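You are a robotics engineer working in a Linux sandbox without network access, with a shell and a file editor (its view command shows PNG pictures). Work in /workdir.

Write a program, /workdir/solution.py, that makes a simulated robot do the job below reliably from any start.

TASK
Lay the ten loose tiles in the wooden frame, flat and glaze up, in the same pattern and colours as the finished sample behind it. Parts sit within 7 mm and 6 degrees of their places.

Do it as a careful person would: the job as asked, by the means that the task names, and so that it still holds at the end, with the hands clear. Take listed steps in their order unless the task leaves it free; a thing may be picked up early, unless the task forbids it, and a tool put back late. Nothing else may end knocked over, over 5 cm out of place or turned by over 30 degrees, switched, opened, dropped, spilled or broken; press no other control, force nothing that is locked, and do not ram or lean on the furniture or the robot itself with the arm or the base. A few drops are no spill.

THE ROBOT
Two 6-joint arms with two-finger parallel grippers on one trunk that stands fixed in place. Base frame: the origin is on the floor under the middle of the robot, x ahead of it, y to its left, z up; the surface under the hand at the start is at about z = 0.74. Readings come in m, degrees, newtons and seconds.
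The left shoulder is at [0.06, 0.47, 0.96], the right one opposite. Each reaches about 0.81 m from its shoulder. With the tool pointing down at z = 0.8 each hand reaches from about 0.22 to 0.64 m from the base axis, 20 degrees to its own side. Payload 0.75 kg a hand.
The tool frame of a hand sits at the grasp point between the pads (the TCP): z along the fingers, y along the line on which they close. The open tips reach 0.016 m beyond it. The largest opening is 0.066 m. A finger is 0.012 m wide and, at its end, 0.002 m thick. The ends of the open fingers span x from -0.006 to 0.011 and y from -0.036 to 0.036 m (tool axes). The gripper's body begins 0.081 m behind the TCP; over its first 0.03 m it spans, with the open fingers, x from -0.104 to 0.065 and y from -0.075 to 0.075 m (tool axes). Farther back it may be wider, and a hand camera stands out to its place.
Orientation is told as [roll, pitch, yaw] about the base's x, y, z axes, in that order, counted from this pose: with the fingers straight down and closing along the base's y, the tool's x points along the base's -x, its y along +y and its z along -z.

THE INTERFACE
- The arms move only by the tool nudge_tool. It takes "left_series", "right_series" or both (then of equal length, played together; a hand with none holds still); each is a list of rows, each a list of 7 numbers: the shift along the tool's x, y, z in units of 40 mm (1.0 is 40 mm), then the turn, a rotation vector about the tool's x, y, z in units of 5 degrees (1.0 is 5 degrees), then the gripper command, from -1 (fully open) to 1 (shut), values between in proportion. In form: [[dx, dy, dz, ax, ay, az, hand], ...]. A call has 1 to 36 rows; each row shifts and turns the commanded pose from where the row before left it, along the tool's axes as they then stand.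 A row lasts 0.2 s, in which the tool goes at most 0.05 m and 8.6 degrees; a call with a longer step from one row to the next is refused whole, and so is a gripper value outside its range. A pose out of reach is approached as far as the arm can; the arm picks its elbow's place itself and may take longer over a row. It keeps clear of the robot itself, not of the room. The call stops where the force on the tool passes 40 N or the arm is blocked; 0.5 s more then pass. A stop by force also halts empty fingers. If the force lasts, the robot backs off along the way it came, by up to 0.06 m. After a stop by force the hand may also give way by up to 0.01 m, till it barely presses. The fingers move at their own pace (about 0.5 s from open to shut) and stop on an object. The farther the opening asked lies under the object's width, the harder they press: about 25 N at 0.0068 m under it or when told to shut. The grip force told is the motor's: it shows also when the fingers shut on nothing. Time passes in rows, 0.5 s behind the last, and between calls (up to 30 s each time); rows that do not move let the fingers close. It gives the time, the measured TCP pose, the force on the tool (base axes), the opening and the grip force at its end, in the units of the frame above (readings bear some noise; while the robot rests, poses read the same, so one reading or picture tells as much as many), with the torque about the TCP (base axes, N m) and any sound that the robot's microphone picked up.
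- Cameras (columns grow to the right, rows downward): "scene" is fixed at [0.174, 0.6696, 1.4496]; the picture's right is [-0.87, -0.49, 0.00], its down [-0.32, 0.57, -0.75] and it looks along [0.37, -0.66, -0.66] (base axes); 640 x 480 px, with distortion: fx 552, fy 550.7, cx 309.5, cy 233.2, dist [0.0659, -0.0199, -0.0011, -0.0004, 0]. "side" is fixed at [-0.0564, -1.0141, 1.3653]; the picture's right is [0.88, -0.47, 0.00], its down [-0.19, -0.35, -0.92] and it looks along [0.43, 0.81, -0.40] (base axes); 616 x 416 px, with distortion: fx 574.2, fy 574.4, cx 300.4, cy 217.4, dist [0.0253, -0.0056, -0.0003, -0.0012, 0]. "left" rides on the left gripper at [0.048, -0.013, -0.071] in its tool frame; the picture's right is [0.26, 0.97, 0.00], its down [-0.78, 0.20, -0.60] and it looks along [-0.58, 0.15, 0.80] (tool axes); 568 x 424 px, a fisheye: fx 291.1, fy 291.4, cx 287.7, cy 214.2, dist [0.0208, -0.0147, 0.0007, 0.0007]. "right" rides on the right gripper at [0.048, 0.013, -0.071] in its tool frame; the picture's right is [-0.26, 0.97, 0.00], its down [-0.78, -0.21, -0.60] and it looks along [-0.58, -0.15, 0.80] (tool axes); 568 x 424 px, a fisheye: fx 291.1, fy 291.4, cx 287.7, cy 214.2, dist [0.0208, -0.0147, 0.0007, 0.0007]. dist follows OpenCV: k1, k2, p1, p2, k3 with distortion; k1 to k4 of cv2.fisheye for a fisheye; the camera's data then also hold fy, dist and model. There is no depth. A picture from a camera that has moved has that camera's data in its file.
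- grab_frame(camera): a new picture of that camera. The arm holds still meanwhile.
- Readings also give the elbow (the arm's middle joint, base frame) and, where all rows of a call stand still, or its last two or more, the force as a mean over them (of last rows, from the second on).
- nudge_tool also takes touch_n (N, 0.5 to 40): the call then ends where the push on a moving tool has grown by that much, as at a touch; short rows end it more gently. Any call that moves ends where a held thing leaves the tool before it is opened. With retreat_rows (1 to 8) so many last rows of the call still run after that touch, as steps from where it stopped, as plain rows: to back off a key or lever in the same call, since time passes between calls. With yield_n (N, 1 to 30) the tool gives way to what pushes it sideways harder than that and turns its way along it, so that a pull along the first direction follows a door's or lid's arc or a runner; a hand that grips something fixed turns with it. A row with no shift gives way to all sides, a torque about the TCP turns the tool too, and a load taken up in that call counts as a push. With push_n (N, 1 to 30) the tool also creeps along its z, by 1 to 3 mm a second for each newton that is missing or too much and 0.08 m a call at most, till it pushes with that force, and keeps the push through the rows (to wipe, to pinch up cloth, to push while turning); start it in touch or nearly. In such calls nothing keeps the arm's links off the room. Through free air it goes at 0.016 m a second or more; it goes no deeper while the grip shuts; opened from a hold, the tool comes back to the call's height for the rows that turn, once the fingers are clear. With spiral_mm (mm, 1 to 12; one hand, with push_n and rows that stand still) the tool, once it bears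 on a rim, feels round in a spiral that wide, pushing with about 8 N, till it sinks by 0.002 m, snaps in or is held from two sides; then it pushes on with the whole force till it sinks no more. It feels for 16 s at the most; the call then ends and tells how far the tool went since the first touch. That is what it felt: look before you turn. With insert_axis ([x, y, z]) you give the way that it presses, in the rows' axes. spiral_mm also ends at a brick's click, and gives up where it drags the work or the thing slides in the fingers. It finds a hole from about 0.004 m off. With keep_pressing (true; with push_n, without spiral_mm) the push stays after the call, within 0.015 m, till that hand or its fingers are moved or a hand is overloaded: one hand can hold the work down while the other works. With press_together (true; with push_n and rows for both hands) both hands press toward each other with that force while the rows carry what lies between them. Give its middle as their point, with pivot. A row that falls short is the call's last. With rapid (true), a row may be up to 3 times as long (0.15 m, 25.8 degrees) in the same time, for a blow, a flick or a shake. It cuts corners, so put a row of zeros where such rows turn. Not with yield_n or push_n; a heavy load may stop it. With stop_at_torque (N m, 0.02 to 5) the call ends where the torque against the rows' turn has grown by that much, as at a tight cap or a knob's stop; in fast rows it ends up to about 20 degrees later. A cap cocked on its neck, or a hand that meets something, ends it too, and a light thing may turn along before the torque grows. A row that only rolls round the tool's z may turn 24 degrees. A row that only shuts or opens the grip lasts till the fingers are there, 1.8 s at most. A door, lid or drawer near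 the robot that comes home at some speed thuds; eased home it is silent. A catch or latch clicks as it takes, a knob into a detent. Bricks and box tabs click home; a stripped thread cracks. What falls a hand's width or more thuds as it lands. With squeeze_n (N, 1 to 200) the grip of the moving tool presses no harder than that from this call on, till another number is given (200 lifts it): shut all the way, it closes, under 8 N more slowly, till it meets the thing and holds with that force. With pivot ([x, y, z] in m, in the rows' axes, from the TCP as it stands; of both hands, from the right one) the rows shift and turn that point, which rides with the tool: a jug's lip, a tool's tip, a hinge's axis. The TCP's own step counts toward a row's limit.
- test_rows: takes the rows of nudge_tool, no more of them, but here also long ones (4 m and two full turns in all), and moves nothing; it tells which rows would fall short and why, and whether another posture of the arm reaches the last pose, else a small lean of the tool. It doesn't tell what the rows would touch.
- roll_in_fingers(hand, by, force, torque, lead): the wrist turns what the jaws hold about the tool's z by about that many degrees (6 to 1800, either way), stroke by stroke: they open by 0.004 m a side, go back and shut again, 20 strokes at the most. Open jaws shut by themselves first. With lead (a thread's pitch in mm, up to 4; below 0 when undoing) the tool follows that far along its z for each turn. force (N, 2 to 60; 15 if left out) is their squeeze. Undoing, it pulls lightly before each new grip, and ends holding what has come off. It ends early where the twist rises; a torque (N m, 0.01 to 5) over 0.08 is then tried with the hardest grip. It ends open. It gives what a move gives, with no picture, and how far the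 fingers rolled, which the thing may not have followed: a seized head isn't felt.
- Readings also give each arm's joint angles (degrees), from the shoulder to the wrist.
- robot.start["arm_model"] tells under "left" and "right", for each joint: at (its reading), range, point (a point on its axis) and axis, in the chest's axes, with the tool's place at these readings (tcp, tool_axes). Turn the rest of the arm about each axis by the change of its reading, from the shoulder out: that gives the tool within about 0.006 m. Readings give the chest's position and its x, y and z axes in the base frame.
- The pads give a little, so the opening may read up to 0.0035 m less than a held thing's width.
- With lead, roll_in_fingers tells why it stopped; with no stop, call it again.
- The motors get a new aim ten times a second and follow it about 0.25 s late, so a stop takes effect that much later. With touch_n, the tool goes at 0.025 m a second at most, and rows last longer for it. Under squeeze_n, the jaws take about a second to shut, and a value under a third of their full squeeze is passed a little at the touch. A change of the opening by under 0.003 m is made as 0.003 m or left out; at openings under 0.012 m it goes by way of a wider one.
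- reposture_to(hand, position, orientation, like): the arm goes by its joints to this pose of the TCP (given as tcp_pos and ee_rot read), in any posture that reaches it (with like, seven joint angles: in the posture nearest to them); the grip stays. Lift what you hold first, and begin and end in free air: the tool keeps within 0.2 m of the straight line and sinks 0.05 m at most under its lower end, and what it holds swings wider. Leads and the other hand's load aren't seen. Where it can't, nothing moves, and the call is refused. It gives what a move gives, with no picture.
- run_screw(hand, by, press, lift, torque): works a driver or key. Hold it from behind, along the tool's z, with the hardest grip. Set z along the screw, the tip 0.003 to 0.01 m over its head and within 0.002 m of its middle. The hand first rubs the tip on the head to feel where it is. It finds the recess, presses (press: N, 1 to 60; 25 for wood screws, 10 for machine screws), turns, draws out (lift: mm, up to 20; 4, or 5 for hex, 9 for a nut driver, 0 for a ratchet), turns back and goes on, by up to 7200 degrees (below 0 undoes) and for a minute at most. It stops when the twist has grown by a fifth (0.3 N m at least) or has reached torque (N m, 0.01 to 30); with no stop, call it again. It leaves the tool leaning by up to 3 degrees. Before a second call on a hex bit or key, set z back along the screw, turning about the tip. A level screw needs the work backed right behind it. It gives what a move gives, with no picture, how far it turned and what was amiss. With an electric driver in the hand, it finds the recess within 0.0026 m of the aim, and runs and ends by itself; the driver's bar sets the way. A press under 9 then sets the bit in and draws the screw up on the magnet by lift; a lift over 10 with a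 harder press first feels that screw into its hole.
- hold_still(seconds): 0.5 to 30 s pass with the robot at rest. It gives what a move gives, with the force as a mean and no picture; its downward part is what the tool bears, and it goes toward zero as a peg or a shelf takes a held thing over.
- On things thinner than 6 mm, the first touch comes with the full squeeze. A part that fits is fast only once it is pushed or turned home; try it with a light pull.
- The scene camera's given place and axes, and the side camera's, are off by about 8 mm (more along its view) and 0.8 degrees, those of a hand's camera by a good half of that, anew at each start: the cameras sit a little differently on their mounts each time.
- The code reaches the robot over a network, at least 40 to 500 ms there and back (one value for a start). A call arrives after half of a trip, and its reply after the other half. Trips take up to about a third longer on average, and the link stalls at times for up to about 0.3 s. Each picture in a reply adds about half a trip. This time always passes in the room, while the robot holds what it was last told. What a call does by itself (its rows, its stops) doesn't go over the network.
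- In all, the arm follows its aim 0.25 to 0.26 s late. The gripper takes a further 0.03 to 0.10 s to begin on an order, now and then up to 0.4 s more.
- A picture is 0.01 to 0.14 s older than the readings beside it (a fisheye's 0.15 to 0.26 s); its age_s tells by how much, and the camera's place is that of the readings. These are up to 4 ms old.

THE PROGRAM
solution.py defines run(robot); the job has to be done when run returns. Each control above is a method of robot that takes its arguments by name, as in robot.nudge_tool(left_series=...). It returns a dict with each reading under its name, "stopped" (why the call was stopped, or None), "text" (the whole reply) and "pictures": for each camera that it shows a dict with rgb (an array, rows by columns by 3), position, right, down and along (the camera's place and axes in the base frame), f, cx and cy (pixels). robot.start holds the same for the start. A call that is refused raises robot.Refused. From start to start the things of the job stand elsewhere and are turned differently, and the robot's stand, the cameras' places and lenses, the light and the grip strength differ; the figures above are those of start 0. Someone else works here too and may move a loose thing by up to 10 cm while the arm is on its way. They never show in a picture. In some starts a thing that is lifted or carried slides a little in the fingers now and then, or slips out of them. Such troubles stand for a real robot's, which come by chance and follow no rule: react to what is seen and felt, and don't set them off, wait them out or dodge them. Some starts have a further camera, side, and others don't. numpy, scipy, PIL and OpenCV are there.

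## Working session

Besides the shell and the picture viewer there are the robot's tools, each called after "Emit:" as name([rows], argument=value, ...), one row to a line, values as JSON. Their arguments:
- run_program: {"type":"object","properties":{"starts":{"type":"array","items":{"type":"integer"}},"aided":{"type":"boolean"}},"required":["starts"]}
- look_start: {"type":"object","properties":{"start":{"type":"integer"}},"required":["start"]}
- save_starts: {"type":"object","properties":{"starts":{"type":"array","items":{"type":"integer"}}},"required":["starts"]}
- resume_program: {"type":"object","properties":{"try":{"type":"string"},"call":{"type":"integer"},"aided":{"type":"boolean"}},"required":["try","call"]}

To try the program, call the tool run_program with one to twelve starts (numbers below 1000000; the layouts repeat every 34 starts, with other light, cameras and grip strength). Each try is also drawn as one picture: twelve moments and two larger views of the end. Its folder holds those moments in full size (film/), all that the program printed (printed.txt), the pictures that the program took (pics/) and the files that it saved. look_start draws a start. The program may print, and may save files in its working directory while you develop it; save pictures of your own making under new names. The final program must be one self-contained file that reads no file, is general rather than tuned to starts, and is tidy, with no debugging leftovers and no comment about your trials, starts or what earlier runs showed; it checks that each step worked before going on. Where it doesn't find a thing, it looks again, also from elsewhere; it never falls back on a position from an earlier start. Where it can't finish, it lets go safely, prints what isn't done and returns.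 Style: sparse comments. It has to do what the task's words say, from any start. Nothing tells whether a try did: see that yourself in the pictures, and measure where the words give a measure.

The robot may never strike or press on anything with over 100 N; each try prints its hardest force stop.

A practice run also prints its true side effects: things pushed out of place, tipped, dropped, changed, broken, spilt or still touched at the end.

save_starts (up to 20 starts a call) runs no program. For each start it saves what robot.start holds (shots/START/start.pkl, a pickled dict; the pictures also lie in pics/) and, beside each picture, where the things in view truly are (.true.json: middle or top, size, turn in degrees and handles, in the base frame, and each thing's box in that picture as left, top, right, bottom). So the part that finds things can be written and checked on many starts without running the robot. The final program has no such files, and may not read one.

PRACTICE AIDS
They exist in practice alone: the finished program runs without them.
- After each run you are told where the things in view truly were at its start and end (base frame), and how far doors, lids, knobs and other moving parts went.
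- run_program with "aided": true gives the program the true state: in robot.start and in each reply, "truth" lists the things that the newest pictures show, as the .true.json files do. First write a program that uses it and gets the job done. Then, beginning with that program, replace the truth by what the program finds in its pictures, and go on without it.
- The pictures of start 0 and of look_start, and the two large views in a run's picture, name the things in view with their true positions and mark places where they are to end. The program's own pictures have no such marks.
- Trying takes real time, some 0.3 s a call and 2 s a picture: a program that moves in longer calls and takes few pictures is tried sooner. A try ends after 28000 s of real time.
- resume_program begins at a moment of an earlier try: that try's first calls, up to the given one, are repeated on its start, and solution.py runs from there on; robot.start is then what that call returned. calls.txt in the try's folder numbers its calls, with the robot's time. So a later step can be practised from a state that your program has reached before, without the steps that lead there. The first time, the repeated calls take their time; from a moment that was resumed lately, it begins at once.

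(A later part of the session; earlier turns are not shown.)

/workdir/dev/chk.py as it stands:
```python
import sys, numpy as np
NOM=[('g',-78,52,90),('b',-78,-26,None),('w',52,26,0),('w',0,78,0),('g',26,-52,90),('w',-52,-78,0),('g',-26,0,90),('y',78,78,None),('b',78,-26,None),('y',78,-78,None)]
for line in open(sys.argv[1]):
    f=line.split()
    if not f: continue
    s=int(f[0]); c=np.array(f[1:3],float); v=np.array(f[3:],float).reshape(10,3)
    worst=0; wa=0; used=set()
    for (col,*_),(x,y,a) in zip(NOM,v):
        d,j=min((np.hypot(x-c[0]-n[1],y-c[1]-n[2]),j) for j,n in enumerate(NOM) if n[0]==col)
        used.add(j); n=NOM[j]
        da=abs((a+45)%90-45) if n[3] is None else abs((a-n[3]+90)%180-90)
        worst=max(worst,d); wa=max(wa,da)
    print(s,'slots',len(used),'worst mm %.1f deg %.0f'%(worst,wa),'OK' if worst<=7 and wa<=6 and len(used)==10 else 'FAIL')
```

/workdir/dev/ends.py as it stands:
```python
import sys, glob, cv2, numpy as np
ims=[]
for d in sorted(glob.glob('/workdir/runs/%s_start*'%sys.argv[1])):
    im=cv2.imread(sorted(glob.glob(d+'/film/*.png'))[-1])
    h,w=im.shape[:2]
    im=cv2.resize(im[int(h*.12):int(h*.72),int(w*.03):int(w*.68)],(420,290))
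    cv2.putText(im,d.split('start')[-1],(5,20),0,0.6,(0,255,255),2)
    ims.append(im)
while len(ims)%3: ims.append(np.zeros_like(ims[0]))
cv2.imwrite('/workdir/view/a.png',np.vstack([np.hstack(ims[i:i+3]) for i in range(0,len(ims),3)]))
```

Emit:
run_program(starts=[420,421,422,423,424,425,426,427,428,429,430,431])

```text
start 420: the program ran to its end; ended at 605 s after 421 calls; force stops 0; side effects: none; picture: runs/044_start420/film.png
truly, at the start (base frame, m): oblong tile middle [0.465, 0.245, 0.757], turned -87.0 degrees; square tile middle [0.487, 0.346, 0.757], turned -29.0 degrees; oblong tile middle [0.55, -0.225, 0.757], turned -92.0 degrees; oblong tile middle [0.635, 0.245, 0.757], turned -93.0 degrees; oblong tile middle [0.635, -0.225, 0.757], turned -88.0 degrees; oblong tile middle [0.465, -0.225, 0.757], turned -86.0 degrees; oblong tile middle [0.55, 0.245, 0.757], turned -91.0 degrees; square tile middle [0.595, 0.36, 0.757], turned -94.0 degrees; square tile middle [0.595, -0.34, 0.757], turned -87.0 degrees; square tile middle [0.5, -0.34, 0.757], turned -96.0 degrees; wooden frame middle [0.545, 0.01, 0.761], turned -90.0 degrees; tile kit board middle [0.555, 0.01, 0.746], turned -90.0 degrees
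truly, at the end (base frame, m): oblong tile middle [0.468, 0.063, 0.769], turned -90.0 degrees; square tile middle [0.469, -0.014, 0.769], turned 0.0 degrees; oblong tile middle [0.597, 0.038, 0.769], turned 1.0 degrees; oblong tile middle [0.548, 0.089, 0.769], turned 0.0 degrees; oblong tile middle [0.572, -0.043, 0.769], turned -90.0 degrees; oblong tile middle [0.493, -0.067, 0.769], turned 0.0 degrees; oblong tile middle [0.522, 0.012, 0.769], turned -89.0 degrees; square tile middle [0.624, 0.089, 0.769], turned -90.0 degrees; square tile middle [0.623, -0.015, 0.769], turned -91.0 degrees; square tile middle [0.623, -0.067, 0.769], turned -90.0 degrees
All tiles are laid.

start 421: the program ran to its end; ended at 569 s after 362 calls; force stops 0; side effects: none; picture: runs/044_start421/film.png
truly, at the start (base frame, m): oblong tile middle [0.465, 0.245, 0.757], turned -87.0 degrees; square tile middle [0.5, 0.36, 0.757], turned -85.0 degrees; oblong tile middle [0.55, -0.225, 0.757], turned -92.0 degrees; oblong tile middle [0.635, 0.245, 0.757], turned -93.0 degrees; oblong tile middle [0.635, -0.225, 0.757], turned -88.0 degrees; oblong tile middle [0.465, -0.225, 0.757], turned -86.0 degrees; oblong tile middle [0.55, 0.245, 0.757], turned -91.0 degrees; square tile middle [0.595, 0.36, 0.757], turned -94.0 degrees; square tile middle [0.595, -0.34, 0.757], turned -87.0 degrees; square tile middle [0.5, -0.34, 0.757], turned -96.0 degrees; wooden frame middle [0.545, 0.01, 0.761], turned -90.0 degrees; tile kit board middle [0.555, 0.01, 0.746], turned -90.0 degrees
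truly, at the end (base frame, m): oblong tile middle [0.471, 0.063, 0.769], turned -90.0 degrees; square tile middle [0.47, -0.014, 0.769], turned -90.0 degrees; oblong tile middle [0.6, 0.037, 0.769], turned 1.0 degrees; oblong tile middle [0.548, 0.088, 0.769], turned 0.0 degrees; oblong tile middle [0.575, -0.043, 0.769], turned -90.0 degrees; oblong tile middle [0.495, -0.067, 0.769], turned -1.0 degrees; oblong tile middle [0.524, 0.012, 0.769], turned -89.0 degrees; square tile middle [0.625, 0.088, 0.769], turned -90.0 degrees; square tile middle [0.626, -0.014, 0.769], turned -90.0 degrees; square tile middle [0.626, -0.067, 0.769], turned -90.0 degrees
All tiles are laid.

start 422: the program ran to its end; ended at 714 s after 537 calls; force stops 0; side effects: none; picture: runs/044_start422/film.png
truly, at the start (base frame, m): oblong tile middle [0.515, 0.245, 0.757], turned -87.0 degrees; square tile middle [0.55, 0.36, 0.757], turned -85.0 degrees; oblong tile middle [0.6, -0.225, 0.757], turned -92.0 degrees; oblong tile middle [0.685, 0.245, 0.757], turned -93.0 degrees; oblong tile middle [0.685, -0.225, 0.757], turned -88.0 degrees; oblong tile middle [0.506, -0.209, 0.757], turned 65.0 degrees; oblong tile middle [0.6, 0.245, 0.757], turned -91.0 degrees; square tile middle [0.639, 0.368, 0.757], turned -35.0 degrees; square tile middle [0.645, -0.34, 0.757], turned -87.0 degrees; square tile middle [0.55, -0.34, 0.757], turned -96.0 degrees; wooden frame middle [0.595, 0.01, 0.761], turned -90.0 degrees; tile kit board middle [0.605, 0.01, 0.746], turned -90.0 degrees
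truly, at the end (base frame, m): oblong tile middle [0.52, 0.062, 0.769], turned -90.0 degrees; square tile middle [0.519, -0.013, 0.769], turned -90.0 degrees; oblong tile middle [0.648, 0.039, 0.769], turned 0.0 degrees; oblong tile middle [0.599, 0.089, 0.769], turned 0.0 degrees; oblong tile middle [0.624, -0.042, 0.769], turned -90.0 degrees; oblong tile middle [0.544, -0.068, 0.769], turned 0.0 degrees; oblong tile middle [0.572, 0.013, 0.769], turned -90.0 degrees; square tile middle [0.674, 0.089, 0.769], turned 0.0 degrees; square tile middle [0.674, -0.013, 0.769], turned -90.0 degrees; square tile middle [0.675, -0.067, 0.769], turned -90.0 degrees
All tiles are laid.

start 423: the program ran to its end; ended at 558 s after 396 calls; force stops 0; side effects: none; picture: runs/044_start423/film.png
truly, at the start (base frame, m): oblong tile middle [0.465, 0.245, 0.757], turned -87.0 degrees; square tile middle [0.487, 0.347, 0.757], turned 136.0 degrees; oblong tile middle [0.55, -0.225, 0.757], turned -92.0 degrees; oblong tile middle [0.635, 0.245, 0.757], turned -93.0 degrees; oblong tile middle [0.635, -0.225, 0.757], turned -88.0 degrees; oblong tile middle [0.465, -0.225, 0.757], turned -86.0 degrees; oblong tile middle [0.55, 0.245, 0.757], turned -91.0 degrees; square tile middle [0.609, 0.347, 0.757], turned -12.0 degrees; square tile middle [0.595, -0.34, 0.757], turned -87.0 degrees; square tile middle [0.5, -0.34, 0.757], turned -96.0 degrees; wooden frame middle [0.545, 0.01, 0.761], turned -90.0 degrees; tile kit board middle [0.555, 0.01, 0.746], turned -90.0 degrees
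truly, at the end (base frame, m): oblong tile middle [0.467, 0.063, 0.769], turned -90.0 degrees; square tile middle [0.467, -0.014, 0.769], turned -179.0 degrees; oblong tile middle [0.596, 0.038, 0.769], turned 0.0 degrees; oblong tile middle [0.546, 0.089, 0.769], turned 0.0 degrees; oblong tile middle [0.572, -0.043, 0.769], turned -90.0 degrees; oblong tile middle [0.493, -0.067, 0.769], turned 0.0 degrees; oblong tile middle [0.521, 0.012, 0.769], turned -89.0 degrees; square tile middle [0.622, 0.089, 0.769], turned 0.0 degrees; square tile middle [0.623, -0.013, 0.769], turned -92.0 degrees; square tile middle [0.623, -0.068, 0.769], turned -91.0 degrees
All tiles are laid.

start 424: the program ran to its end; ended at 500 s after 371 calls; force stops 0; side effects: none; picture: runs/044_start424/film.png
truly, at the start (base frame, m): oblong tile middle [0.465, 0.245, 0.757], turned -87.0 degrees; square tile middle [0.5, 0.36, 0.757], turned -85.0 degrees; oblong tile middle [0.55, -0.225, 0.757], turned -92.0 degrees; oblong tile middle [0.635, 0.245, 0.757], turned -93.0 degrees; oblong tile middle [0.635, -0.225, 0.757], turned -88.0 degrees; oblong tile middle [0.465, -0.225, 0.757], turned -86.0 degrees; oblong tile middle [0.55, 0.245, 0.757], turned -91.0 degrees; square tile middle [0.595, 0.36, 0.757], turned -94.0 degrees; square tile middle [0.595, -0.34, 0.757], turned -87.0 degrees; square tile middle [0.491, -0.331, 0.757], turned 125.0 degrees; wooden frame middle [0.545, 0.01, 0.761], turned -90.0 degrees; tile kit board middle [0.555, 0.01, 0.746], turned -90.0 degrees
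truly, at the end (base frame, m): oblong tile middle [0.467, 0.062, 0.769], turned -90.0 degrees; square tile middle [0.467, -0.014, 0.769], turned -90.0 degrees; oblong tile middle [0.598, 0.038, 0.769], turned 0.0 degrees; oblong tile middle [0.546, 0.088, 0.769], turned 1.0 degrees; oblong tile middle [0.573, -0.043, 0.769], turned -90.0 degrees; oblong tile middle [0.493, -0.068, 0.769], turned 0.0 degrees; oblong tile middle [0.522, 0.011, 0.769], turned -90.0 degrees; square tile middle [0.624, 0.088, 0.769], turned -89.0 degrees; square tile middle [0.623, -0.013, 0.769], turned -91.0 degrees; square tile middle [0.624, -0.067, 0.769], turned 90.0 degrees
All tiles are laid.

start 425: the program ran to its end; ended at 650 s after 457 calls; force stops 0; side effects: none; picture: runs/044_start425/film.png
truly, at the start (base frame, m): oblong tile middle [0.465, 0.245, 0.757], turned -87.0 degrees; square tile middle [0.5, 0.36, 0.757], turned -85.0 degrees; oblong tile middle [0.55, -0.225, 0.757], turned -92.0 degrees; oblong tile middle [0.635, 0.245, 0.757], turned -93.0 degrees; oblong tile middle [0.635, -0.225, 0.757], turned -88.0 degrees; oblong tile middle [0.458, -0.235, 0.757], turned -54.0 degrees; oblong tile middle [0.55, 0.245, 0.757], turned -91.0 degrees; square tile middle [0.595, 0.36, 0.757], turned -94.0 degrees; square tile middle [0.595, -0.34, 0.757], turned -87.0 degrees; square tile middle [0.5, -0.34, 0.757], turned -96.0 degrees; wooden frame middle [0.545, 0.01, 0.761], turned -90.0 degrees; tile kit board middle [0.555, 0.01, 0.746], turned -90.0 degrees
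truly, at the end (base frame, m): oblong tile middle [0.468, 0.063, 0.769], turned -90.0 degrees; square tile middle [0.468, -0.013, 0.769], turned -90.0 degrees; oblong tile middle [0.599, 0.037, 0.769], turned 0.0 degrees; oblong tile middle [0.548, 0.089, 0.769], turned 0.0 degrees; oblong tile middle [0.575, -0.041, 0.769], turned -90.0 degrees; oblong tile middle [0.494, -0.068, 0.769], turned 0.0 degrees; oblong tile middle [0.522, 0.012, 0.769], turned -91.0 degrees; square tile middle [0.624, 0.088, 0.769], turned -89.0 degrees; square tile middle [0.625, -0.014, 0.769], turned -90.0 degrees; square tile middle [0.625, -0.067, 0.769], turned -90.0 degrees
All tiles are laid.

start 426: the program ran to its end; ended at 485 s after 349 calls; force stops 0; side effects: none; picture: runs/044_start426/film.png
truly, at the start (base frame, m): oblong tile middle [0.465, 0.195, 0.757], turned -87.0 degrees; square tile middle [0.5, 0.31, 0.757], turned -85.0 degrees; oblong tile middle [0.55, -0.275, 0.757], turned -92.0 degrees; oblong tile middle [0.635, 0.195, 0.757], turned -93.0 degrees; oblong tile middle [0.635, -0.275, 0.757], turned -88.0 degrees; oblong tile middle [0.449, -0.282, 0.757], turned 85.0 degrees; oblong tile middle [0.55, 0.195, 0.757], turned -91.0 degrees; square tile middle [0.595, 0.31, 0.757], turned -94.0 degrees; square tile middle [0.596, -0.377, 0.757], turned -174.0 degrees; square tile middle [0.5, -0.39, 0.757], turned -96.0 degrees; wooden frame middle [0.545, -0.04, 0.761], turned -90.0 degrees; tile kit board middle [0.555, -0.04, 0.746], turned -90.0 degrees
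truly, at the end (base frame, m): oblong tile middle [0.468, 0.013, 0.769], turned -90.0 degrees; square tile middle [0.467, -0.066, 0.769], turned -91.0 degrees; oblong tile middle [0.598, -0.017, 0.769], turned 179.0 degrees; oblong tile middle [0.546, 0.038, 0.769], turned 0.0 degrees; oblong tile middle [0.573, -0.092, 0.769], turned -91.0 degrees; oblong tile middle [0.493, -0.118, 0.769], turned 0.0 degrees; oblong tile middle [0.521, -0.041, 0.769], turned -89.0 degrees; square tile middle [0.624, 0.038, 0.769], turned -90.0 degrees; square tile middle [0.624, -0.068, 0.769], turned 179.0 degrees; square tile middle [0.624, -0.119, 0.769], turned -90.0 degrees
All tiles are laid.

start 427: the program ran to its end; ended at 806 s after 496 calls; force stops 0; side effects: none; picture: runs/044_start427/film.png
truly, at the start (base frame, m): oblong tile middle [0.465, 0.245, 0.757], turned -87.0 degrees; square tile middle [0.5, 0.36, 0.757], turned -85.0 degrees; oblong tile middle [0.55, -0.225, 0.757], turned -92.0 degrees; oblong tile middle [0.635, 0.245, 0.757], turned -93.0 degrees; oblong tile middle [0.635, -0.225, 0.757], turned -88.0 degrees; oblong tile middle [0.45, -0.21, 0.757], turned -175.0 degrees; oblong tile middle [0.55, 0.245, 0.757], turned -91.0 degrees; square tile middle [0.595, 0.36, 0.757], turned -94.0 degrees; square tile middle [0.595, -0.34, 0.757], turned -87.0 degrees; square tile middle [0.5, -0.34, 0.757], turned -96.0 degrees; wooden frame middle [0.545, 0.01, 0.761], turned -90.0 degrees; tile kit board middle [0.555, 0.01, 0.746], turned -90.0 degrees
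truly, at the end (base frame, m): oblong tile middle [0.469, 0.063, 0.769], turned -90.0 degrees; square tile middle [0.467, -0.013, 0.769], turned -89.0 degrees; oblong tile middle [0.598, 0.037, 0.769], turned 0.0 degrees; oblong tile middle [0.548, 0.088, 0.769], turned 0.0 degrees; oblong tile middle [0.574, -0.041, 0.769], turned -90.0 degrees; oblong tile middle [0.493, -0.068, 0.769], turned 180.0 degrees; oblong tile middle [0.521, 0.012, 0.769], turned -91.0 degrees; square tile middle [0.624, 0.088, 0.769], turned -90.0 degrees; square tile middle [0.624, -0.013, 0.769], turned -90.0 degrees; square tile middle [0.624, -0.064, 0.769], turned -90.0 degrees
All tiles are laid.

start 428: the program ran to its end; ended at 666 s after 469 calls; force stops 0; side effects: none; picture: runs/044_start428/film.png
truly, at the start (base frame, m): oblong tile middle [0.465, 0.245, 0.757], turned -87.0 degrees; square tile middle [0.5, 0.36, 0.757], turned -85.0 degrees; oblong tile middle [0.55, -0.225, 0.757], turned -92.0 degrees; oblong tile middle [0.635, 0.245, 0.757], turned -93.0 degrees; oblong tile middle [0.654, -0.246, 0.757], turned -8.0 degrees; oblong tile middle [0.465, -0.225, 0.757], turned -86.0 degrees; oblong tile middle [0.55, 0.245, 0.757], turned -91.0 degrees; square tile middle [0.595, 0.36, 0.757], turned -94.0 degrees; square tile middle [0.613, -0.329, 0.757], turned 157.0 degrees; square tile middle [0.5, -0.34, 0.757], turned -96.0 degrees; wooden frame middle [0.545, 0.01, 0.761], turned -90.0 degrees; tile kit board middle [0.555, 0.01, 0.746], turned -90.0 degrees
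truly, at the end (base frame, m): oblong tile middle [0.47, 0.062, 0.769], turned -90.0 degrees; square tile middle [0.467, -0.015, 0.769], turned -91.0 degrees; oblong tile middle [0.598, 0.037, 0.769], turned 0.0 degrees; oblong tile middle [0.547, 0.089, 0.769], turned 0.0 degrees; oblong tile middle [0.573, -0.042, 0.769], turned 90.0 degrees; oblong tile middle [0.493, -0.067, 0.769], turned 0.0 degrees; oblong tile middle [0.522, 0.01, 0.769], turned -90.0 degrees; square tile middle [0.624, 0.088, 0.769], turned -89.0 degrees; square tile middle [0.624, -0.012, 0.769], turned -180.0 degrees; square tile middle [0.624, -0.067, 0.769], turned -90.0 degrees
All tiles are laid.

start 429: the program ran to its end; ended at 574 s after 392 calls; force stops 0; side effects: none; picture: runs/044_start429/film.png
truly, at the start (base frame, m): oblong tile middle [0.465, 0.245, 0.757], turned -87.0 degrees; square tile middle [0.5, 0.36, 0.757], turned -85.0 degrees; oblong tile middle [0.55, -0.225, 0.757], turned -92.0 degrees; oblong tile middle [0.635, 0.245, 0.757], turned -93.0 degrees; oblong tile middle [0.635, -0.225, 0.757], turned -88.0 degrees; oblong tile middle [0.465, -0.225, 0.757], turned -86.0 degrees; oblong tile middle [0.55, 0.245, 0.757], turned -91.0 degrees; square tile middle [0.613, 0.349, 0.757], turned 27.0 degrees; square tile middle [0.595, -0.34, 0.757], turned -87.0 degrees; square tile middle [0.499, -0.331, 0.757], turned -34.0 degrees; wooden frame middle [0.545, 0.01, 0.761], turned -90.0 degrees; tile kit board middle [0.555, 0.01, 0.746], turned -90.0 degrees
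truly, at the end (base frame, m): oblong tile middle [0.467, 0.063, 0.769], turned -90.0 degrees; square tile middle [0.467, -0.014, 0.769], turned -89.0 degrees; oblong tile middle [0.598, 0.038, 0.769], turned 0.0 degrees; oblong tile middle [0.548, 0.089, 0.769], turned 0.0 degrees; oblong tile middle [0.572, -0.037, 0.769], turned -90.0 degrees; oblong tile middle [0.493, -0.067, 0.769], turned 0.0 degrees; oblong tile middle [0.522, 0.012, 0.769], turned -91.0 degrees; square tile middle [0.624, 0.089, 0.769], turned 0.0 degrees; square tile middle [0.623, -0.013, 0.769], turned -92.0 degrees; square tile middle [0.623, -0.066, 0.769], turned 0.0 degrees
All tiles are laid.

start 430: the program ran to its end; ended at 556 s after 424 calls; force stops 0; side effects: none; picture: runs/044_start430/film.png
truly, at the start (base frame, m): oblong tile middle [0.465, 0.245, 0.757], turned -87.0 degrees; square tile middle [0.5, 0.36, 0.757], turned -85.0 degrees; oblong tile middle [0.55, -0.225, 0.757], turned -92.0 degrees; oblong tile middle [0.635, 0.245, 0.757], turned -93.0 degrees; oblong tile middle [0.647, -0.22, 0.757], turned -76.0 degrees; oblong tile middle [0.465, -0.225, 0.757], turned -86.0 degrees; oblong tile middle [0.55, 0.245, 0.757], turned -91.0 degrees; square tile middle [0.595, 0.36, 0.757], turned -94.0 degrees; square tile middle [0.595, -0.34, 0.757], turned -87.0 degrees; square tile middle [0.5, -0.34, 0.757], turned -96.0 degrees; wooden frame middle [0.545, 0.01, 0.761], turned -90.0 degrees; tile kit board middle [0.555, 0.01, 0.746], turned -90.0 degrees
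truly, at the end (base frame, m): oblong tile middle [0.468, 0.064, 0.769], turned -90.0 degrees; square tile middle [0.466, -0.013, 0.769], turned -91.0 degrees; oblong tile middle [0.596, 0.039, 0.769], turned 0.0 degrees; oblong tile middle [0.547, 0.089, 0.769], turned 0.0 degrees; oblong tile middle [0.573, -0.039, 0.769], turned -90.0 degrees; oblong tile middle [0.492, -0.068, 0.769], turned 0.0 degrees; oblong tile middle [0.52, 0.013, 0.769], turned -90.0 degrees; square tile middle [0.623, 0.089, 0.769], turned -90.0 degrees; square tile middle [0.623, -0.011, 0.769], turned -90.0 degrees; square tile middle [0.623, -0.066, 0.769], turned -90.0 degrees
All tiles are laid.

start 431: the program ran to its end; ended at 673 s after 383 calls; force stops 0; side effects: none; picture: runs/044_start431/film.png
truly, at the start (base frame, m): oblong tile middle [0.465, 0.245, 0.757], turned -87.0 degrees; square tile middle [0.5, 0.36, 0.757], turned -85.0 degrees; oblong tile middle [0.55, -0.225, 0.757], turned -92.0 degrees; oblong tile middle [0.635, 0.245, 0.757], turned -93.0 degrees; oblong tile middle [0.654, -0.223, 0.757], turned -84.0 degrees; oblong tile middle [0.465, -0.225, 0.757], turned -86.0 degrees; oblong tile middle [0.55, 0.245, 0.757], turned -91.0 degrees; square tile middle [0.595, 0.36, 0.757], turned -94.0 degrees; square tile middle [0.609, -0.354, 0.757], turned -101.0 degrees; square tile middle [0.485, -0.353, 0.757], turned 172.0 degrees; wooden frame middle [0.545, 0.01, 0.761], turned -90.0 degrees; tile kit board middle [0.555, 0.01, 0.746], turned -90.0 degrees
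truly, at the end (base frame, m): oblong tile middle [0.467, 0.063, 0.769], turned -90.0 degrees; square tile middle [0.468, -0.013, 0.769], turned -90.0 degrees; oblong tile middle [0.598, 0.039, 0.769], turned 0.0 degrees; oblong tile middle [0.548, 0.089, 0.769], turned 0.0 degrees; oblong tile middle [0.574, -0.042, 0.769], turned -90.0 degrees; oblong tile middle [0.493, -0.067, 0.769], turned -1.0 degrees; oblong tile middle [0.522, 0.013, 0.769], turned -89.0 degrees; square tile middle [0.624, 0.089, 0.769], turned -90.0 degrees; square tile middle [0.624, -0.013, 0.769], turned -90.0 degrees; square tile middle [0.624, -0.067, 0.769], turned 180.0 degrees
All tiles are laid.
```

```bash
cd /workdir/dev && cat > e044.txt <<'E'
420 545 10 468 63 -90 469 -14 0 597 38 1 548 89 0 572 -43 -90 493 -67 0 522 12 -89 624 89 -90 623 -15 -91 623 -67 -90
421 545 10 471 63 -90 470 -14 -90 600 37 1 548 88 0 575 -43 -90 495 -67 -1 524 12 -89 625 88 -90 626 -14 -90 626 -67 -90
422 595 10 520 62 -90 519 -13 -90 648 39 0 599 89 0 624 -42 -90 544 -68 0 572 13 -90 674 89 0 674 -13 -90 675 -67 -90
423 545 10 467 63 -90 467 -14 -179 596 38 0 546 89 0 572 -43 -90 493 -67 0 521 12 -89 622 89 0 623 -13 -92 623 -68 -91
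424 545 10 467 62 -90 467 -14 -90 598 38 0 546 88 1 573 -43 -90 493 -68 0 522 11 -90 624 88 -89 623 -13 -91 624 -67 90
425 545 10 468 63 -90 468 -13 -90 599 37 0 548 89 0 575 -41 -90 494 -68 0 522 12 -91 624 88 -89 625 -14 -90 625 -67 -90
426 545 -40 468 13 -90 467 -66 -91 598 -17 179 546 38 0 573 -92 -91 493 -118 0 521 -41 -89 624 38 -90 624 -68 179 624 -119 -90
427 545 10 469 63 -90 467 -13 -89 598 37 0 548 88 0 574 -41 -90 493 -68 180 521 12 -91 624 88 -90 624 -13 -90 624 -64 -90
428 545 10 470 62 -90 467 -15 -91 598 37 0 547 89 0 573 -42 90 493 -67 0 522 10 -90 624 88 -89 624 -12 -180 624 -67 -90
429 545 10 467 63 -90 467 -14 -89 598 38 0 548 89 0 572 -37 -90 493 -67 0 522 12 -91 624 89 0 623 -13 -92 623 -66 0
430 545 10 468 64 -90 466 -13 -91 596 39 0 547 89 0 573 -39 -90 492 -68 0 520 13 -90 623 89 -90 623 -11 -90 623 -66 -90
431 545 10 467 63 -90 468 -13 -90 598 39 0 548 89 0 574 -42 -90 493 -67 -1 522 13 -89 624 89 -90 624 -13 -90 624 -67 180
E
python chk.py e044.txt; python ends.py 044; for d in ../runs/044_*; do echo -n "$(basename $d) $(grep -c reposture_to $d/calls.txt); "; done
```

```text
420 slots 10 worst mm 3.6 deg 1 OK
421 slots 10 worst mm 5.4 deg 1 OK
422 slots 10 worst mm 4.2 deg 0 OK
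423 slots 10 worst mm 3.0 deg 2 OK
424 slots 10 worst mm 3.2 deg 1 OK
425 slots 10 worst mm 4.1 deg 1 OK
426 slots 10 worst mm 3.2 deg 1 OK
427 slots 10 worst mm 4.1 deg 1 OK
428 slots 10 worst mm 4.1 deg 1 OK
429 slots 10 worst mm 5.1 deg 2 OK
430 slots 10 worst mm 5.0 deg 1 OK
431 slots 10 worst mm 4.2 deg 1 OK
044_start420 2; 044_start421 3; 044_start422 2; 044_start423 2; 044_start424 2; 044_start425 2; 044_start426 3; 044_start427 3; 044_start428 4; 044_start429 2; 044_start430 2; 044_start431 2; 
```

View /workdir/view/a.png

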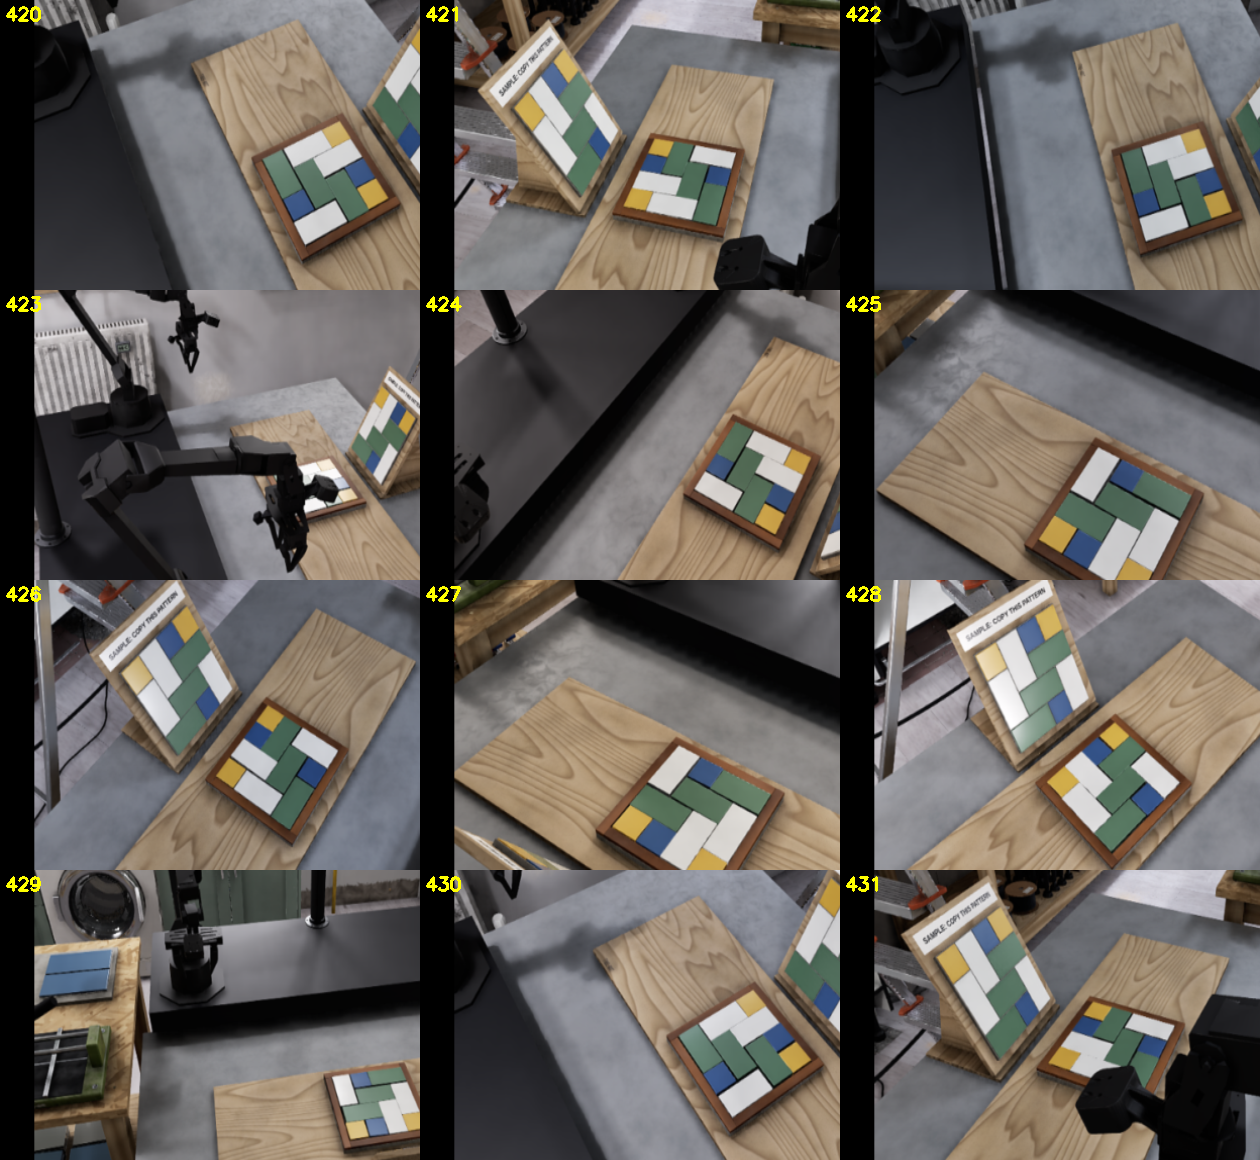

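Emit:
run_program(starts=[432,433,434,435,436,437,438,439,440,441,500123,777777])

```text
start 432: the program ran to its end; ended at 805 s after 513 calls; force stops 0; side effects: none; picture: runs/045_start432/film.png
truly, at the start (base frame, m): oblong tile middle [0.515, 0.245, 0.757], turned -87.0 degrees; square tile middle [0.55, 0.36, 0.757], turned -85.0 degrees; oblong tile middle [0.6, -0.225, 0.757], turned -92.0 degrees; oblong tile middle [0.685, 0.245, 0.757], turned -93.0 degrees; oblong tile middle [0.685, -0.225, 0.757], turned -88.0 degrees; oblong tile middle [0.515, -0.225, 0.757], turned -86.0 degrees; oblong tile middle [0.6, 0.245, 0.757], turned -91.0 degrees; square tile middle [0.645, 0.36, 0.757], turned -94.0 degrees; square tile middle [0.645, -0.34, 0.757], turned -87.0 degrees; square tile middle [0.55, -0.34, 0.757], turned -96.0 degrees; wooden frame middle [0.595, 0.01, 0.761], turned -90.0 degrees; tile kit board middle [0.605, 0.01, 0.746], turned -90.0 degrees
truly, at the end (base frame, m): oblong tile middle [0.518, 0.063, 0.769], turned -90.0 degrees; square tile middle [0.518, -0.013, 0.769], turned -90.0 degrees; oblong tile middle [0.648, 0.037, 0.769], turned 1.0 degrees; oblong tile middle [0.598, 0.089, 0.769], turned 0.0 degrees; oblong tile middle [0.623, -0.042, 0.769], turned -91.0 degrees; oblong tile middle [0.543, -0.066, 0.769], turned 0.0 degrees; oblong tile middle [0.572, 0.012, 0.769], turned -89.0 degrees; square tile middle [0.674, 0.089, 0.769], turned -90.0 degrees; square tile middle [0.674, -0.014, 0.769], turned -90.0 degrees; square tile middle [0.673, -0.067, 0.769], turned -91.0 degrees
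All tiles are laid.

start 433: the program ran to its end; ended at 806 s after 598 calls; force stops 0; side effects: none; picture: runs/045_start433/film.png
truly, at the start (base frame, m): oblong tile middle [0.515, 0.245, 0.757], turned -87.0 degrees; square tile middle [0.55, 0.36, 0.757], turned -85.0 degrees; oblong tile middle [0.583, -0.192, 0.757], turned -90.0 degrees; oblong tile middle [0.685, 0.245, 0.757], turned -93.0 degrees; oblong tile middle [0.685, -0.225, 0.757], turned -88.0 degrees; oblong tile middle [0.515, -0.225, 0.757], turned -86.0 degrees; oblong tile middle [0.6, 0.245, 0.757], turned -91.0 degrees; square tile middle [0.645, 0.36, 0.757], turned -94.0 degrees; square tile middle [0.645, -0.34, 0.757], turned -87.0 degrees; square tile middle [0.54, -0.327, 0.757], turned 161.0 degrees; wooden frame middle [0.595, 0.01, 0.761], turned -90.0 degrees; tile kit board middle [0.605, 0.01, 0.746], turned -90.0 degrees
truly, at the end (base frame, m): oblong tile middle [0.517, 0.063, 0.769], turned -90.0 degrees; square tile middle [0.517, -0.013, 0.769], turned -90.0 degrees; oblong tile middle [0.648, 0.039, 0.769], turned -180.0 degrees; oblong tile middle [0.598, 0.089, 0.769], turned 0.0 degrees; oblong tile middle [0.624, -0.042, 0.769], turned -90.0 degrees; oblong tile middle [0.543, -0.066, 0.769], turned 0.0 degrees; oblong tile middle [0.573, 0.012, 0.769], turned -89.0 degrees; square tile middle [0.674, 0.089, 0.769], turned -90.0 degrees; square tile middle [0.674, -0.014, 0.769], turned -90.0 degrees; square tile middle [0.674, -0.066, 0.769], turned -180.0 degrees
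All tiles are laid.

start 434: the program ran to its end; ended at 544 s after 386 calls; force stops 0; side effects: none; picture: runs/045_start434/film.png
truly, at the start (base frame, m): oblong tile middle [0.465, 0.245, 0.757], turned -87.0 degrees; square tile middle [0.5, 0.36, 0.757], turned -85.0 degrees; oblong tile middle [0.55, -0.225, 0.757], turned -92.0 degrees; oblong tile middle [0.635, 0.245, 0.757], turned -93.0 degrees; oblong tile middle [0.635, -0.225, 0.757], turned -88.0 degrees; oblong tile middle [0.465, -0.225, 0.757], turned -86.0 degrees; oblong tile middle [0.554, 0.229, 0.757], turned 102.0 degrees; square tile middle [0.609, 0.349, 0.757], turned 163.0 degrees; square tile middle [0.584, -0.332, 0.757], turned 145.0 degrees; square tile middle [0.5, -0.34, 0.757], turned -96.0 degrees; wooden frame middle [0.545, 0.01, 0.761], turned -90.0 degrees; tile kit board middle [0.555, 0.01, 0.746], turned -90.0 degrees
truly, at the end (base frame, m): oblong tile middle [0.468, 0.063, 0.769], turned -90.0 degrees; square tile middle [0.467, -0.013, 0.769], turned -90.0 degrees; oblong tile middle [0.597, 0.038, 0.769], turned 0.0 degrees; oblong tile middle [0.547, 0.089, 0.769], turned 0.0 degrees; oblong tile middle [0.572, -0.043, 0.769], turned -91.0 degrees; oblong tile middle [0.494, -0.067, 0.769], turned 0.0 degrees; oblong tile middle [0.52, 0.011, 0.769], turned 90.0 degrees; square tile middle [0.624, 0.089, 0.769], turned 180.0 degrees; square tile middle [0.624, -0.014, 0.769], turned 180.0 degrees; square tile middle [0.624, -0.067, 0.769], turned -90.0 degrees
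All tiles are laid.

start 435: the program ran to its end; ended at 533 s after 392 calls; force stops 0; side effects: none; picture: runs/045_start435/film.png
truly, at the start (base frame, m): oblong tile middle [0.465, 0.245, 0.757], turned -87.0 degrees; square tile middle [0.5, 0.36, 0.757], turned -85.0 degrees; oblong tile middle [0.55, -0.225, 0.757], turned -92.0 degrees; oblong tile middle [0.635, 0.245, 0.757], turned -93.0 degrees; oblong tile middle [0.635, -0.225, 0.757], turned -88.0 degrees; oblong tile middle [0.465, -0.225, 0.757], turned -86.0 degrees; oblong tile middle [0.55, 0.245, 0.757], turned -91.0 degrees; square tile middle [0.595, 0.36, 0.757], turned -94.0 degrees; square tile middle [0.604, -0.343, 0.757], turned -179.0 degrees; square tile middle [0.493, -0.327, 0.757], turned -165.0 degrees; wooden frame middle [0.545, 0.01, 0.761], turned -90.0 degrees; tile kit board middle [0.555, 0.01, 0.746], turned -90.0 degrees
truly, at the end (base frame, m): oblong tile middle [0.467, 0.063, 0.769], turned -89.0 degrees; square tile middle [0.467, -0.013, 0.769], turned -90.0 degrees; oblong tile middle [0.598, 0.039, 0.769], turned 0.0 degrees; oblong tile middle [0.548, 0.089, 0.769], turned 0.0 degrees; oblong tile middle [0.573, -0.042, 0.769], turned -91.0 degrees; oblong tile middle [0.493, -0.066, 0.769], turned 0.0 degrees; oblong tile middle [0.522, 0.012, 0.769], turned -90.0 degrees; square tile middle [0.624, 0.089, 0.769], turned -90.0 degrees; square tile middle [0.624, -0.011, 0.769], turned -180.0 degrees; square tile middle [0.623, -0.067, 0.769], turned 180.0 degrees
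All tiles are laid.

start 436: the program ran to its end; ended at 717 s after 436 calls; force stops 0; side effects: none; picture: runs/045_start436/film.png
truly, at the start (base frame, m): oblong tile middle [0.465, 0.195, 0.757], turned -87.0 degrees; square tile middle [0.5, 0.31, 0.757], turned -85.0 degrees; oblong tile middle [0.55, -0.275, 0.757], turned -92.0 degrees; oblong tile middle [0.635, 0.195, 0.757], turned -93.0 degrees; oblong tile middle [0.635, -0.275, 0.757], turned -88.0 degrees; oblong tile middle [0.465, -0.275, 0.757], turned -86.0 degrees; oblong tile middle [0.55, 0.195, 0.757], turned -91.0 degrees; square tile middle [0.595, 0.31, 0.757], turned -94.0 degrees; square tile middle [0.595, -0.39, 0.757], turned -87.0 degrees; square tile middle [0.5, -0.39, 0.757], turned -96.0 degrees; wooden frame middle [0.545, -0.04, 0.761], turned -90.0 degrees; tile kit board middle [0.555, -0.04, 0.746], turned -90.0 degrees
truly, at the end (base frame, m): oblong tile middle [0.468, 0.012, 0.769], turned -90.0 degrees; square tile middle [0.468, -0.067, 0.769], turned -91.0 degrees; oblong tile middle [0.598, -0.018, 0.769], turned 179.0 degrees; oblong tile middle [0.548, 0.037, 0.769], turned 1.0 degrees; oblong tile middle [0.572, -0.093, 0.769], turned -91.0 degrees; oblong tile middle [0.493, -0.119, 0.769], turned -1.0 degrees; oblong tile middle [0.521, -0.043, 0.769], turned -91.0 degrees; square tile middle [0.624, 0.038, 0.769], turned -89.0 degrees; square tile middle [0.622, -0.069, 0.769], turned -91.0 degrees; square tile middle [0.624, -0.119, 0.769], turned -90.0 degrees
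All tiles are laid.

start 437: the program ran to its end; ended at 639 s after 437 calls; force stops 0; side effects: none; picture: runs/045_start437/film.png
truly, at the start (base frame, m): oblong tile middle [0.465, 0.245, 0.757], turned -87.0 degrees; square tile middle [0.5, 0.36, 0.757], turned -85.0 degrees; oblong tile middle [0.55, -0.225, 0.757], turned -92.0 degrees; oblong tile middle [0.635, 0.245, 0.757], turned -93.0 degrees; oblong tile middle [0.635, -0.225, 0.757], turned -88.0 degrees; oblong tile middle [0.465, -0.225, 0.757], turned -86.0 degrees; oblong tile middle [0.55, 0.245, 0.757], turned -91.0 degrees; square tile middle [0.595, 0.36, 0.757], turned -94.0 degrees; square tile middle [0.595, -0.34, 0.757], turned -87.0 degrees; square tile middle [0.5, -0.34, 0.757], turned -96.0 degrees; wooden frame middle [0.545, 0.01, 0.761], turned -90.0 degrees; tile kit board middle [0.555, 0.01, 0.746], turned -90.0 degrees
truly, at the end (base frame, m): oblong tile middle [0.468, 0.062, 0.769], turned -90.0 degrees; square tile middle [0.467, -0.014, 0.769], turned -90.0 degrees; oblong tile middle [0.598, 0.037, 0.769], turned 1.0 degrees; oblong tile middle [0.546, 0.089, 0.769], turned 0.0 degrees; oblong tile middle [0.573, -0.043, 0.769], turned -91.0 degrees; oblong tile middle [0.493, -0.068, 0.769], turned 1.0 degrees; oblong tile middle [0.522, 0.012, 0.769], turned -89.0 degrees; square tile middle [0.623, 0.088, 0.769], turned -89.0 degrees; square tile middle [0.624, -0.015, 0.769], turned -90.0 degrees; square tile middle [0.624, -0.067, 0.769], turned -90.0 degrees
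All tiles are laid.

start 438: the program ran to its end; ended at 532 s after 360 calls; force stops 0; side effects: none; picture: runs/045_start438/film.png
truly, at the start (base frame, m): oblong tile middle [0.465, 0.195, 0.757], turned -87.0 degrees; square tile middle [0.5, 0.31, 0.757], turned -85.0 degrees; oblong tile middle [0.55, -0.275, 0.757], turned -92.0 degrees; oblong tile middle [0.635, 0.195, 0.757], turned -93.0 degrees; oblong tile middle [0.635, -0.275, 0.757], turned -88.0 degrees; oblong tile middle [0.465, -0.275, 0.757], turned -86.0 degrees; oblong tile middle [0.55, 0.195, 0.757], turned -91.0 degrees; square tile middle [0.595, 0.31, 0.757], turned -94.0 degrees; square tile middle [0.595, -0.39, 0.757], turned -87.0 degrees; square tile middle [0.5, -0.39, 0.757], turned -96.0 degrees; wooden frame middle [0.545, -0.04, 0.761], turned -90.0 degrees; tile kit board middle [0.555, -0.04, 0.746], turned -90.0 degrees
truly, at the end (base frame, m): oblong tile middle [0.467, 0.012, 0.769], turned -90.0 degrees; square tile middle [0.467, -0.067, 0.769], turned -90.0 degrees; oblong tile middle [0.598, -0.016, 0.769], turned 180.0 degrees; oblong tile middle [0.548, 0.038, 0.769], turned 0.0 degrees; oblong tile middle [0.574, -0.092, 0.769], turned -90.0 degrees; oblong tile middle [0.492, -0.119, 0.769], turned 0.0 degrees; oblong tile middle [0.522, -0.042, 0.769], turned -90.0 degrees; square tile middle [0.624, 0.036, 0.769], turned -90.0 degrees; square tile middle [0.624, -0.068, 0.769], turned -90.0 degrees; square tile middle [0.624, -0.118, 0.769], turned -90.0 degrees
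All tiles are laid.

start 439: the program ran to its end; ended at 624 s after 402 calls; force stops 0; side effects: none; picture: runs/045_start439/film.png
truly, at the start (base frame, m): oblong tile middle [0.465, 0.245, 0.757], turned -87.0 degrees; square tile middle [0.5, 0.36, 0.757], turned -85.0 degrees; oblong tile middle [0.55, -0.225, 0.757], turned -92.0 degrees; oblong tile middle [0.635, 0.245, 0.757], turned -93.0 degrees; oblong tile middle [0.635, -0.225, 0.757], turned -88.0 degrees; oblong tile middle [0.465, -0.225, 0.757], turned -86.0 degrees; oblong tile middle [0.55, 0.245, 0.757], turned -91.0 degrees; square tile middle [0.595, 0.36, 0.757], turned -94.0 degrees; square tile middle [0.595, -0.34, 0.757], turned -87.0 degrees; square tile middle [0.5, -0.34, 0.757], turned -96.0 degrees; wooden frame middle [0.545, 0.01, 0.761], turned -90.0 degrees; tile kit board middle [0.555, 0.01, 0.746], turned -90.0 degrees
truly, at the end (base frame, m): oblong tile middle [0.468, 0.063, 0.769], turned -90.0 degrees; square tile middle [0.468, -0.013, 0.769], turned -90.0 degrees; oblong tile middle [0.598, 0.038, 0.769], turned 1.0 degrees; oblong tile middle [0.548, 0.088, 0.769], turned 1.0 degrees; oblong tile middle [0.574, -0.043, 0.769], turned -90.0 degrees; oblong tile middle [0.493, -0.067, 0.769], turned 0.0 degrees; oblong tile middle [0.522, 0.012, 0.769], turned -88.0 degrees; square tile middle [0.624, 0.088, 0.769], turned -89.0 degrees; square tile middle [0.624, -0.012, 0.769], turned -90.0 degrees; square tile middle [0.624, -0.068, 0.769], turned -90.0 degrees
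All tiles are laid.

start 440: the program ran to its end; ended at 636 s after 398 calls; force stops 0; side effects: none; picture: runs/045_start440/film.png
truly, at the start (base frame, m): oblong tile middle [0.465, 0.245, 0.757], turned -87.0 degrees; square tile middle [0.5, 0.36, 0.757], turned -85.0 degrees; oblong tile middle [0.55, -0.225, 0.757], turned -92.0 degrees; oblong tile middle [0.635, 0.245, 0.757], turned -93.0 degrees; oblong tile middle [0.635, -0.225, 0.757], turned -88.0 degrees; oblong tile middle [0.465, -0.225, 0.757], turned -86.0 degrees; oblong tile middle [0.55, 0.245, 0.757], turned -91.0 degrees; square tile middle [0.595, 0.36, 0.757], turned -94.0 degrees; square tile middle [0.595, -0.34, 0.757], turned -87.0 degrees; square tile middle [0.5, -0.34, 0.757], turned -96.0 degrees; wooden frame middle [0.545, 0.01, 0.761], turned -90.0 degrees; tile kit board middle [0.555, 0.01, 0.746], turned -90.0 degrees
truly, at the end (base frame, m): oblong tile middle [0.467, 0.063, 0.769], turned -90.0 degrees; square tile middle [0.468, -0.013, 0.769], turned -90.0 degrees; oblong tile middle [0.598, 0.037, 0.769], turned 0.0 degrees; oblong tile middle [0.548, 0.088, 0.769], turned 1.0 degrees; oblong tile middle [0.573, -0.043, 0.769], turned -90.0 degrees; oblong tile middle [0.493, -0.067, 0.769], turned 0.0 degrees; oblong tile middle [0.522, 0.01, 0.769], turned -89.0 degrees; square tile middle [0.624, 0.087, 0.769], turned -89.0 degrees; square tile middle [0.624, -0.013, 0.769], turned -90.0 degrees; square tile middle [0.623, -0.067, 0.769], turned -90.0 degrees
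All tiles are laid.

start 441: the program ran to its end; ended at 773 s after 421 calls; force stops 0; side effects: none; picture: runs/045_start441/film.png
truly, at the start (base frame, m): oblong tile middle [0.465, 0.245, 0.757], turned -87.0 degrees; square tile middle [0.5, 0.36, 0.757], turned -85.0 degrees; oblong tile middle [0.55, -0.225, 0.757], turned -92.0 degrees; oblong tile middle [0.635, 0.245, 0.757], turned -93.0 degrees; oblong tile middle [0.635, -0.225, 0.757], turned -88.0 degrees; oblong tile middle [0.465, -0.225, 0.757], turned -86.0 degrees; oblong tile middle [0.55, 0.245, 0.757], turned -91.0 degrees; square tile middle [0.595, 0.36, 0.757], turned -94.0 degrees; square tile middle [0.595, -0.34, 0.757], turned -87.0 degrees; square tile middle [0.5, -0.34, 0.757], turned -96.0 degrees; wooden frame middle [0.545, 0.01, 0.761], turned -90.0 degrees; tile kit board middle [0.555, 0.01, 0.746], turned -90.0 degrees
truly, at the end (base frame, m): oblong tile middle [0.468, 0.061, 0.769], turned -90.0 degrees; square tile middle [0.467, -0.015, 0.769], turned -89.0 degrees; oblong tile middle [0.599, 0.038, 0.769], turned 0.0 degrees; oblong tile middle [0.548, 0.089, 0.769], turned 0.0 degrees; oblong tile middle [0.574, -0.041, 0.769], turned -90.0 degrees; oblong tile middle [0.494, -0.068, 0.769], turned 0.0 degrees; oblong tile middle [0.523, 0.013, 0.769], turned -90.0 degrees; square tile middle [0.624, 0.088, 0.769], turned -90.0 degrees; square tile middle [0.624, -0.013, 0.769], turned -90.0 degrees; square tile middle [0.624, -0.066, 0.769], turned -90.0 degrees
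All tiles are laid.

start 500123: the program ran to its end; ended at 605 s after 365 calls; force stops 0; side effects: none; picture: runs/045_start500123/film.png
truly, at the start (base frame, m): oblong tile middle [0.465, 0.245, 0.757], turned -87.0 degrees; square tile middle [0.5, 0.36, 0.757], turned -85.0 degrees; oblong tile middle [0.55, -0.225, 0.757], turned -92.0 degrees; oblong tile middle [0.635, 0.245, 0.757], turned -93.0 degrees; oblong tile middle [0.635, -0.225, 0.757], turned -88.0 degrees; oblong tile middle [0.458, -0.235, 0.757], turned -54.0 degrees; oblong tile middle [0.55, 0.245, 0.757], turned -91.0 degrees; square tile middle [0.595, 0.36, 0.757], turned -94.0 degrees; square tile middle [0.595, -0.34, 0.757], turned -87.0 degrees; square tile middle [0.5, -0.34, 0.757], turned -96.0 degrees; wooden frame middle [0.545, 0.01, 0.761], turned -90.0 degrees; tile kit board middle [0.555, 0.01, 0.746], turned -90.0 degrees
truly, at the end (base frame, m): oblong tile middle [0.468, 0.063, 0.769], turned -90.0 degrees; square tile middle [0.467, -0.013, 0.769], turned -90.0 degrees; oblong tile middle [0.597, 0.035, 0.769], turned 0.0 degrees; oblong tile middle [0.546, 0.089, 0.769], turned 0.0 degrees; oblong tile middle [0.572, -0.043, 0.769], turned -90.0 degrees; oblong tile middle [0.492, -0.067, 0.769], turned 0.0 degrees; oblong tile middle [0.521, 0.012, 0.769], turned -89.0 degrees; square tile middle [0.623, 0.085, 0.769], turned -90.0 degrees; square tile middle [0.622, -0.015, 0.769], turned -90.0 degrees; square tile middle [0.623, -0.067, 0.769], turned -90.0 degrees
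All tiles are laid.

start 777777: the program ran to its end; ended at 775 s after 569 calls; force stops 0; side effects: none; picture: runs/045_start777777/film.png
truly, at the start (base frame, m): oblong tile middle [0.465, 0.245, 0.757], turned -87.0 degrees; square tile middle [0.5, 0.36, 0.757], turned -85.0 degrees; oblong tile middle [0.55, -0.225, 0.757], turned -92.0 degrees; oblong tile middle [0.635, 0.245, 0.757], turned -93.0 degrees; oblong tile middle [0.635, -0.225, 0.757], turned -88.0 degrees; oblong tile middle [0.465, -0.225, 0.757], turned -86.0 degrees; oblong tile middle [0.55, 0.245, 0.757], turned -91.0 degrees; square tile middle [0.595, 0.36, 0.757], turned -94.0 degrees; square tile middle [0.604, -0.343, 0.757], turned -179.0 degrees; square tile middle [0.493, -0.327, 0.757], turned -165.0 degrees; wooden frame middle [0.545, 0.01, 0.761], turned -90.0 degrees; tile kit board middle [0.555, 0.01, 0.746], turned -90.0 degrees
truly, at the end (base frame, m): oblong tile middle [0.468, 0.063, 0.769], turned -90.0 degrees; square tile middle [0.468, -0.014, 0.769], turned -90.0 degrees; oblong tile middle [0.598, 0.038, 0.769], turned 0.0 degrees; oblong tile middle [0.548, 0.089, 0.769], turned 0.0 degrees; oblong tile middle [0.573, -0.043, 0.769], turned -90.0 degrees; oblong tile middle [0.493, -0.067, 0.769], turned 0.0 degrees; oblong tile middle [0.522, 0.011, 0.769], turned -90.0 degrees; square tile middle [0.624, 0.089, 0.769], turned -90.0 degrees; square tile middle [0.623, -0.012, 0.769], turned 90.0 degrees; square tile middle [0.624, -0.067, 0.769], turned -180.0 degrees
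All tiles are laid.
```

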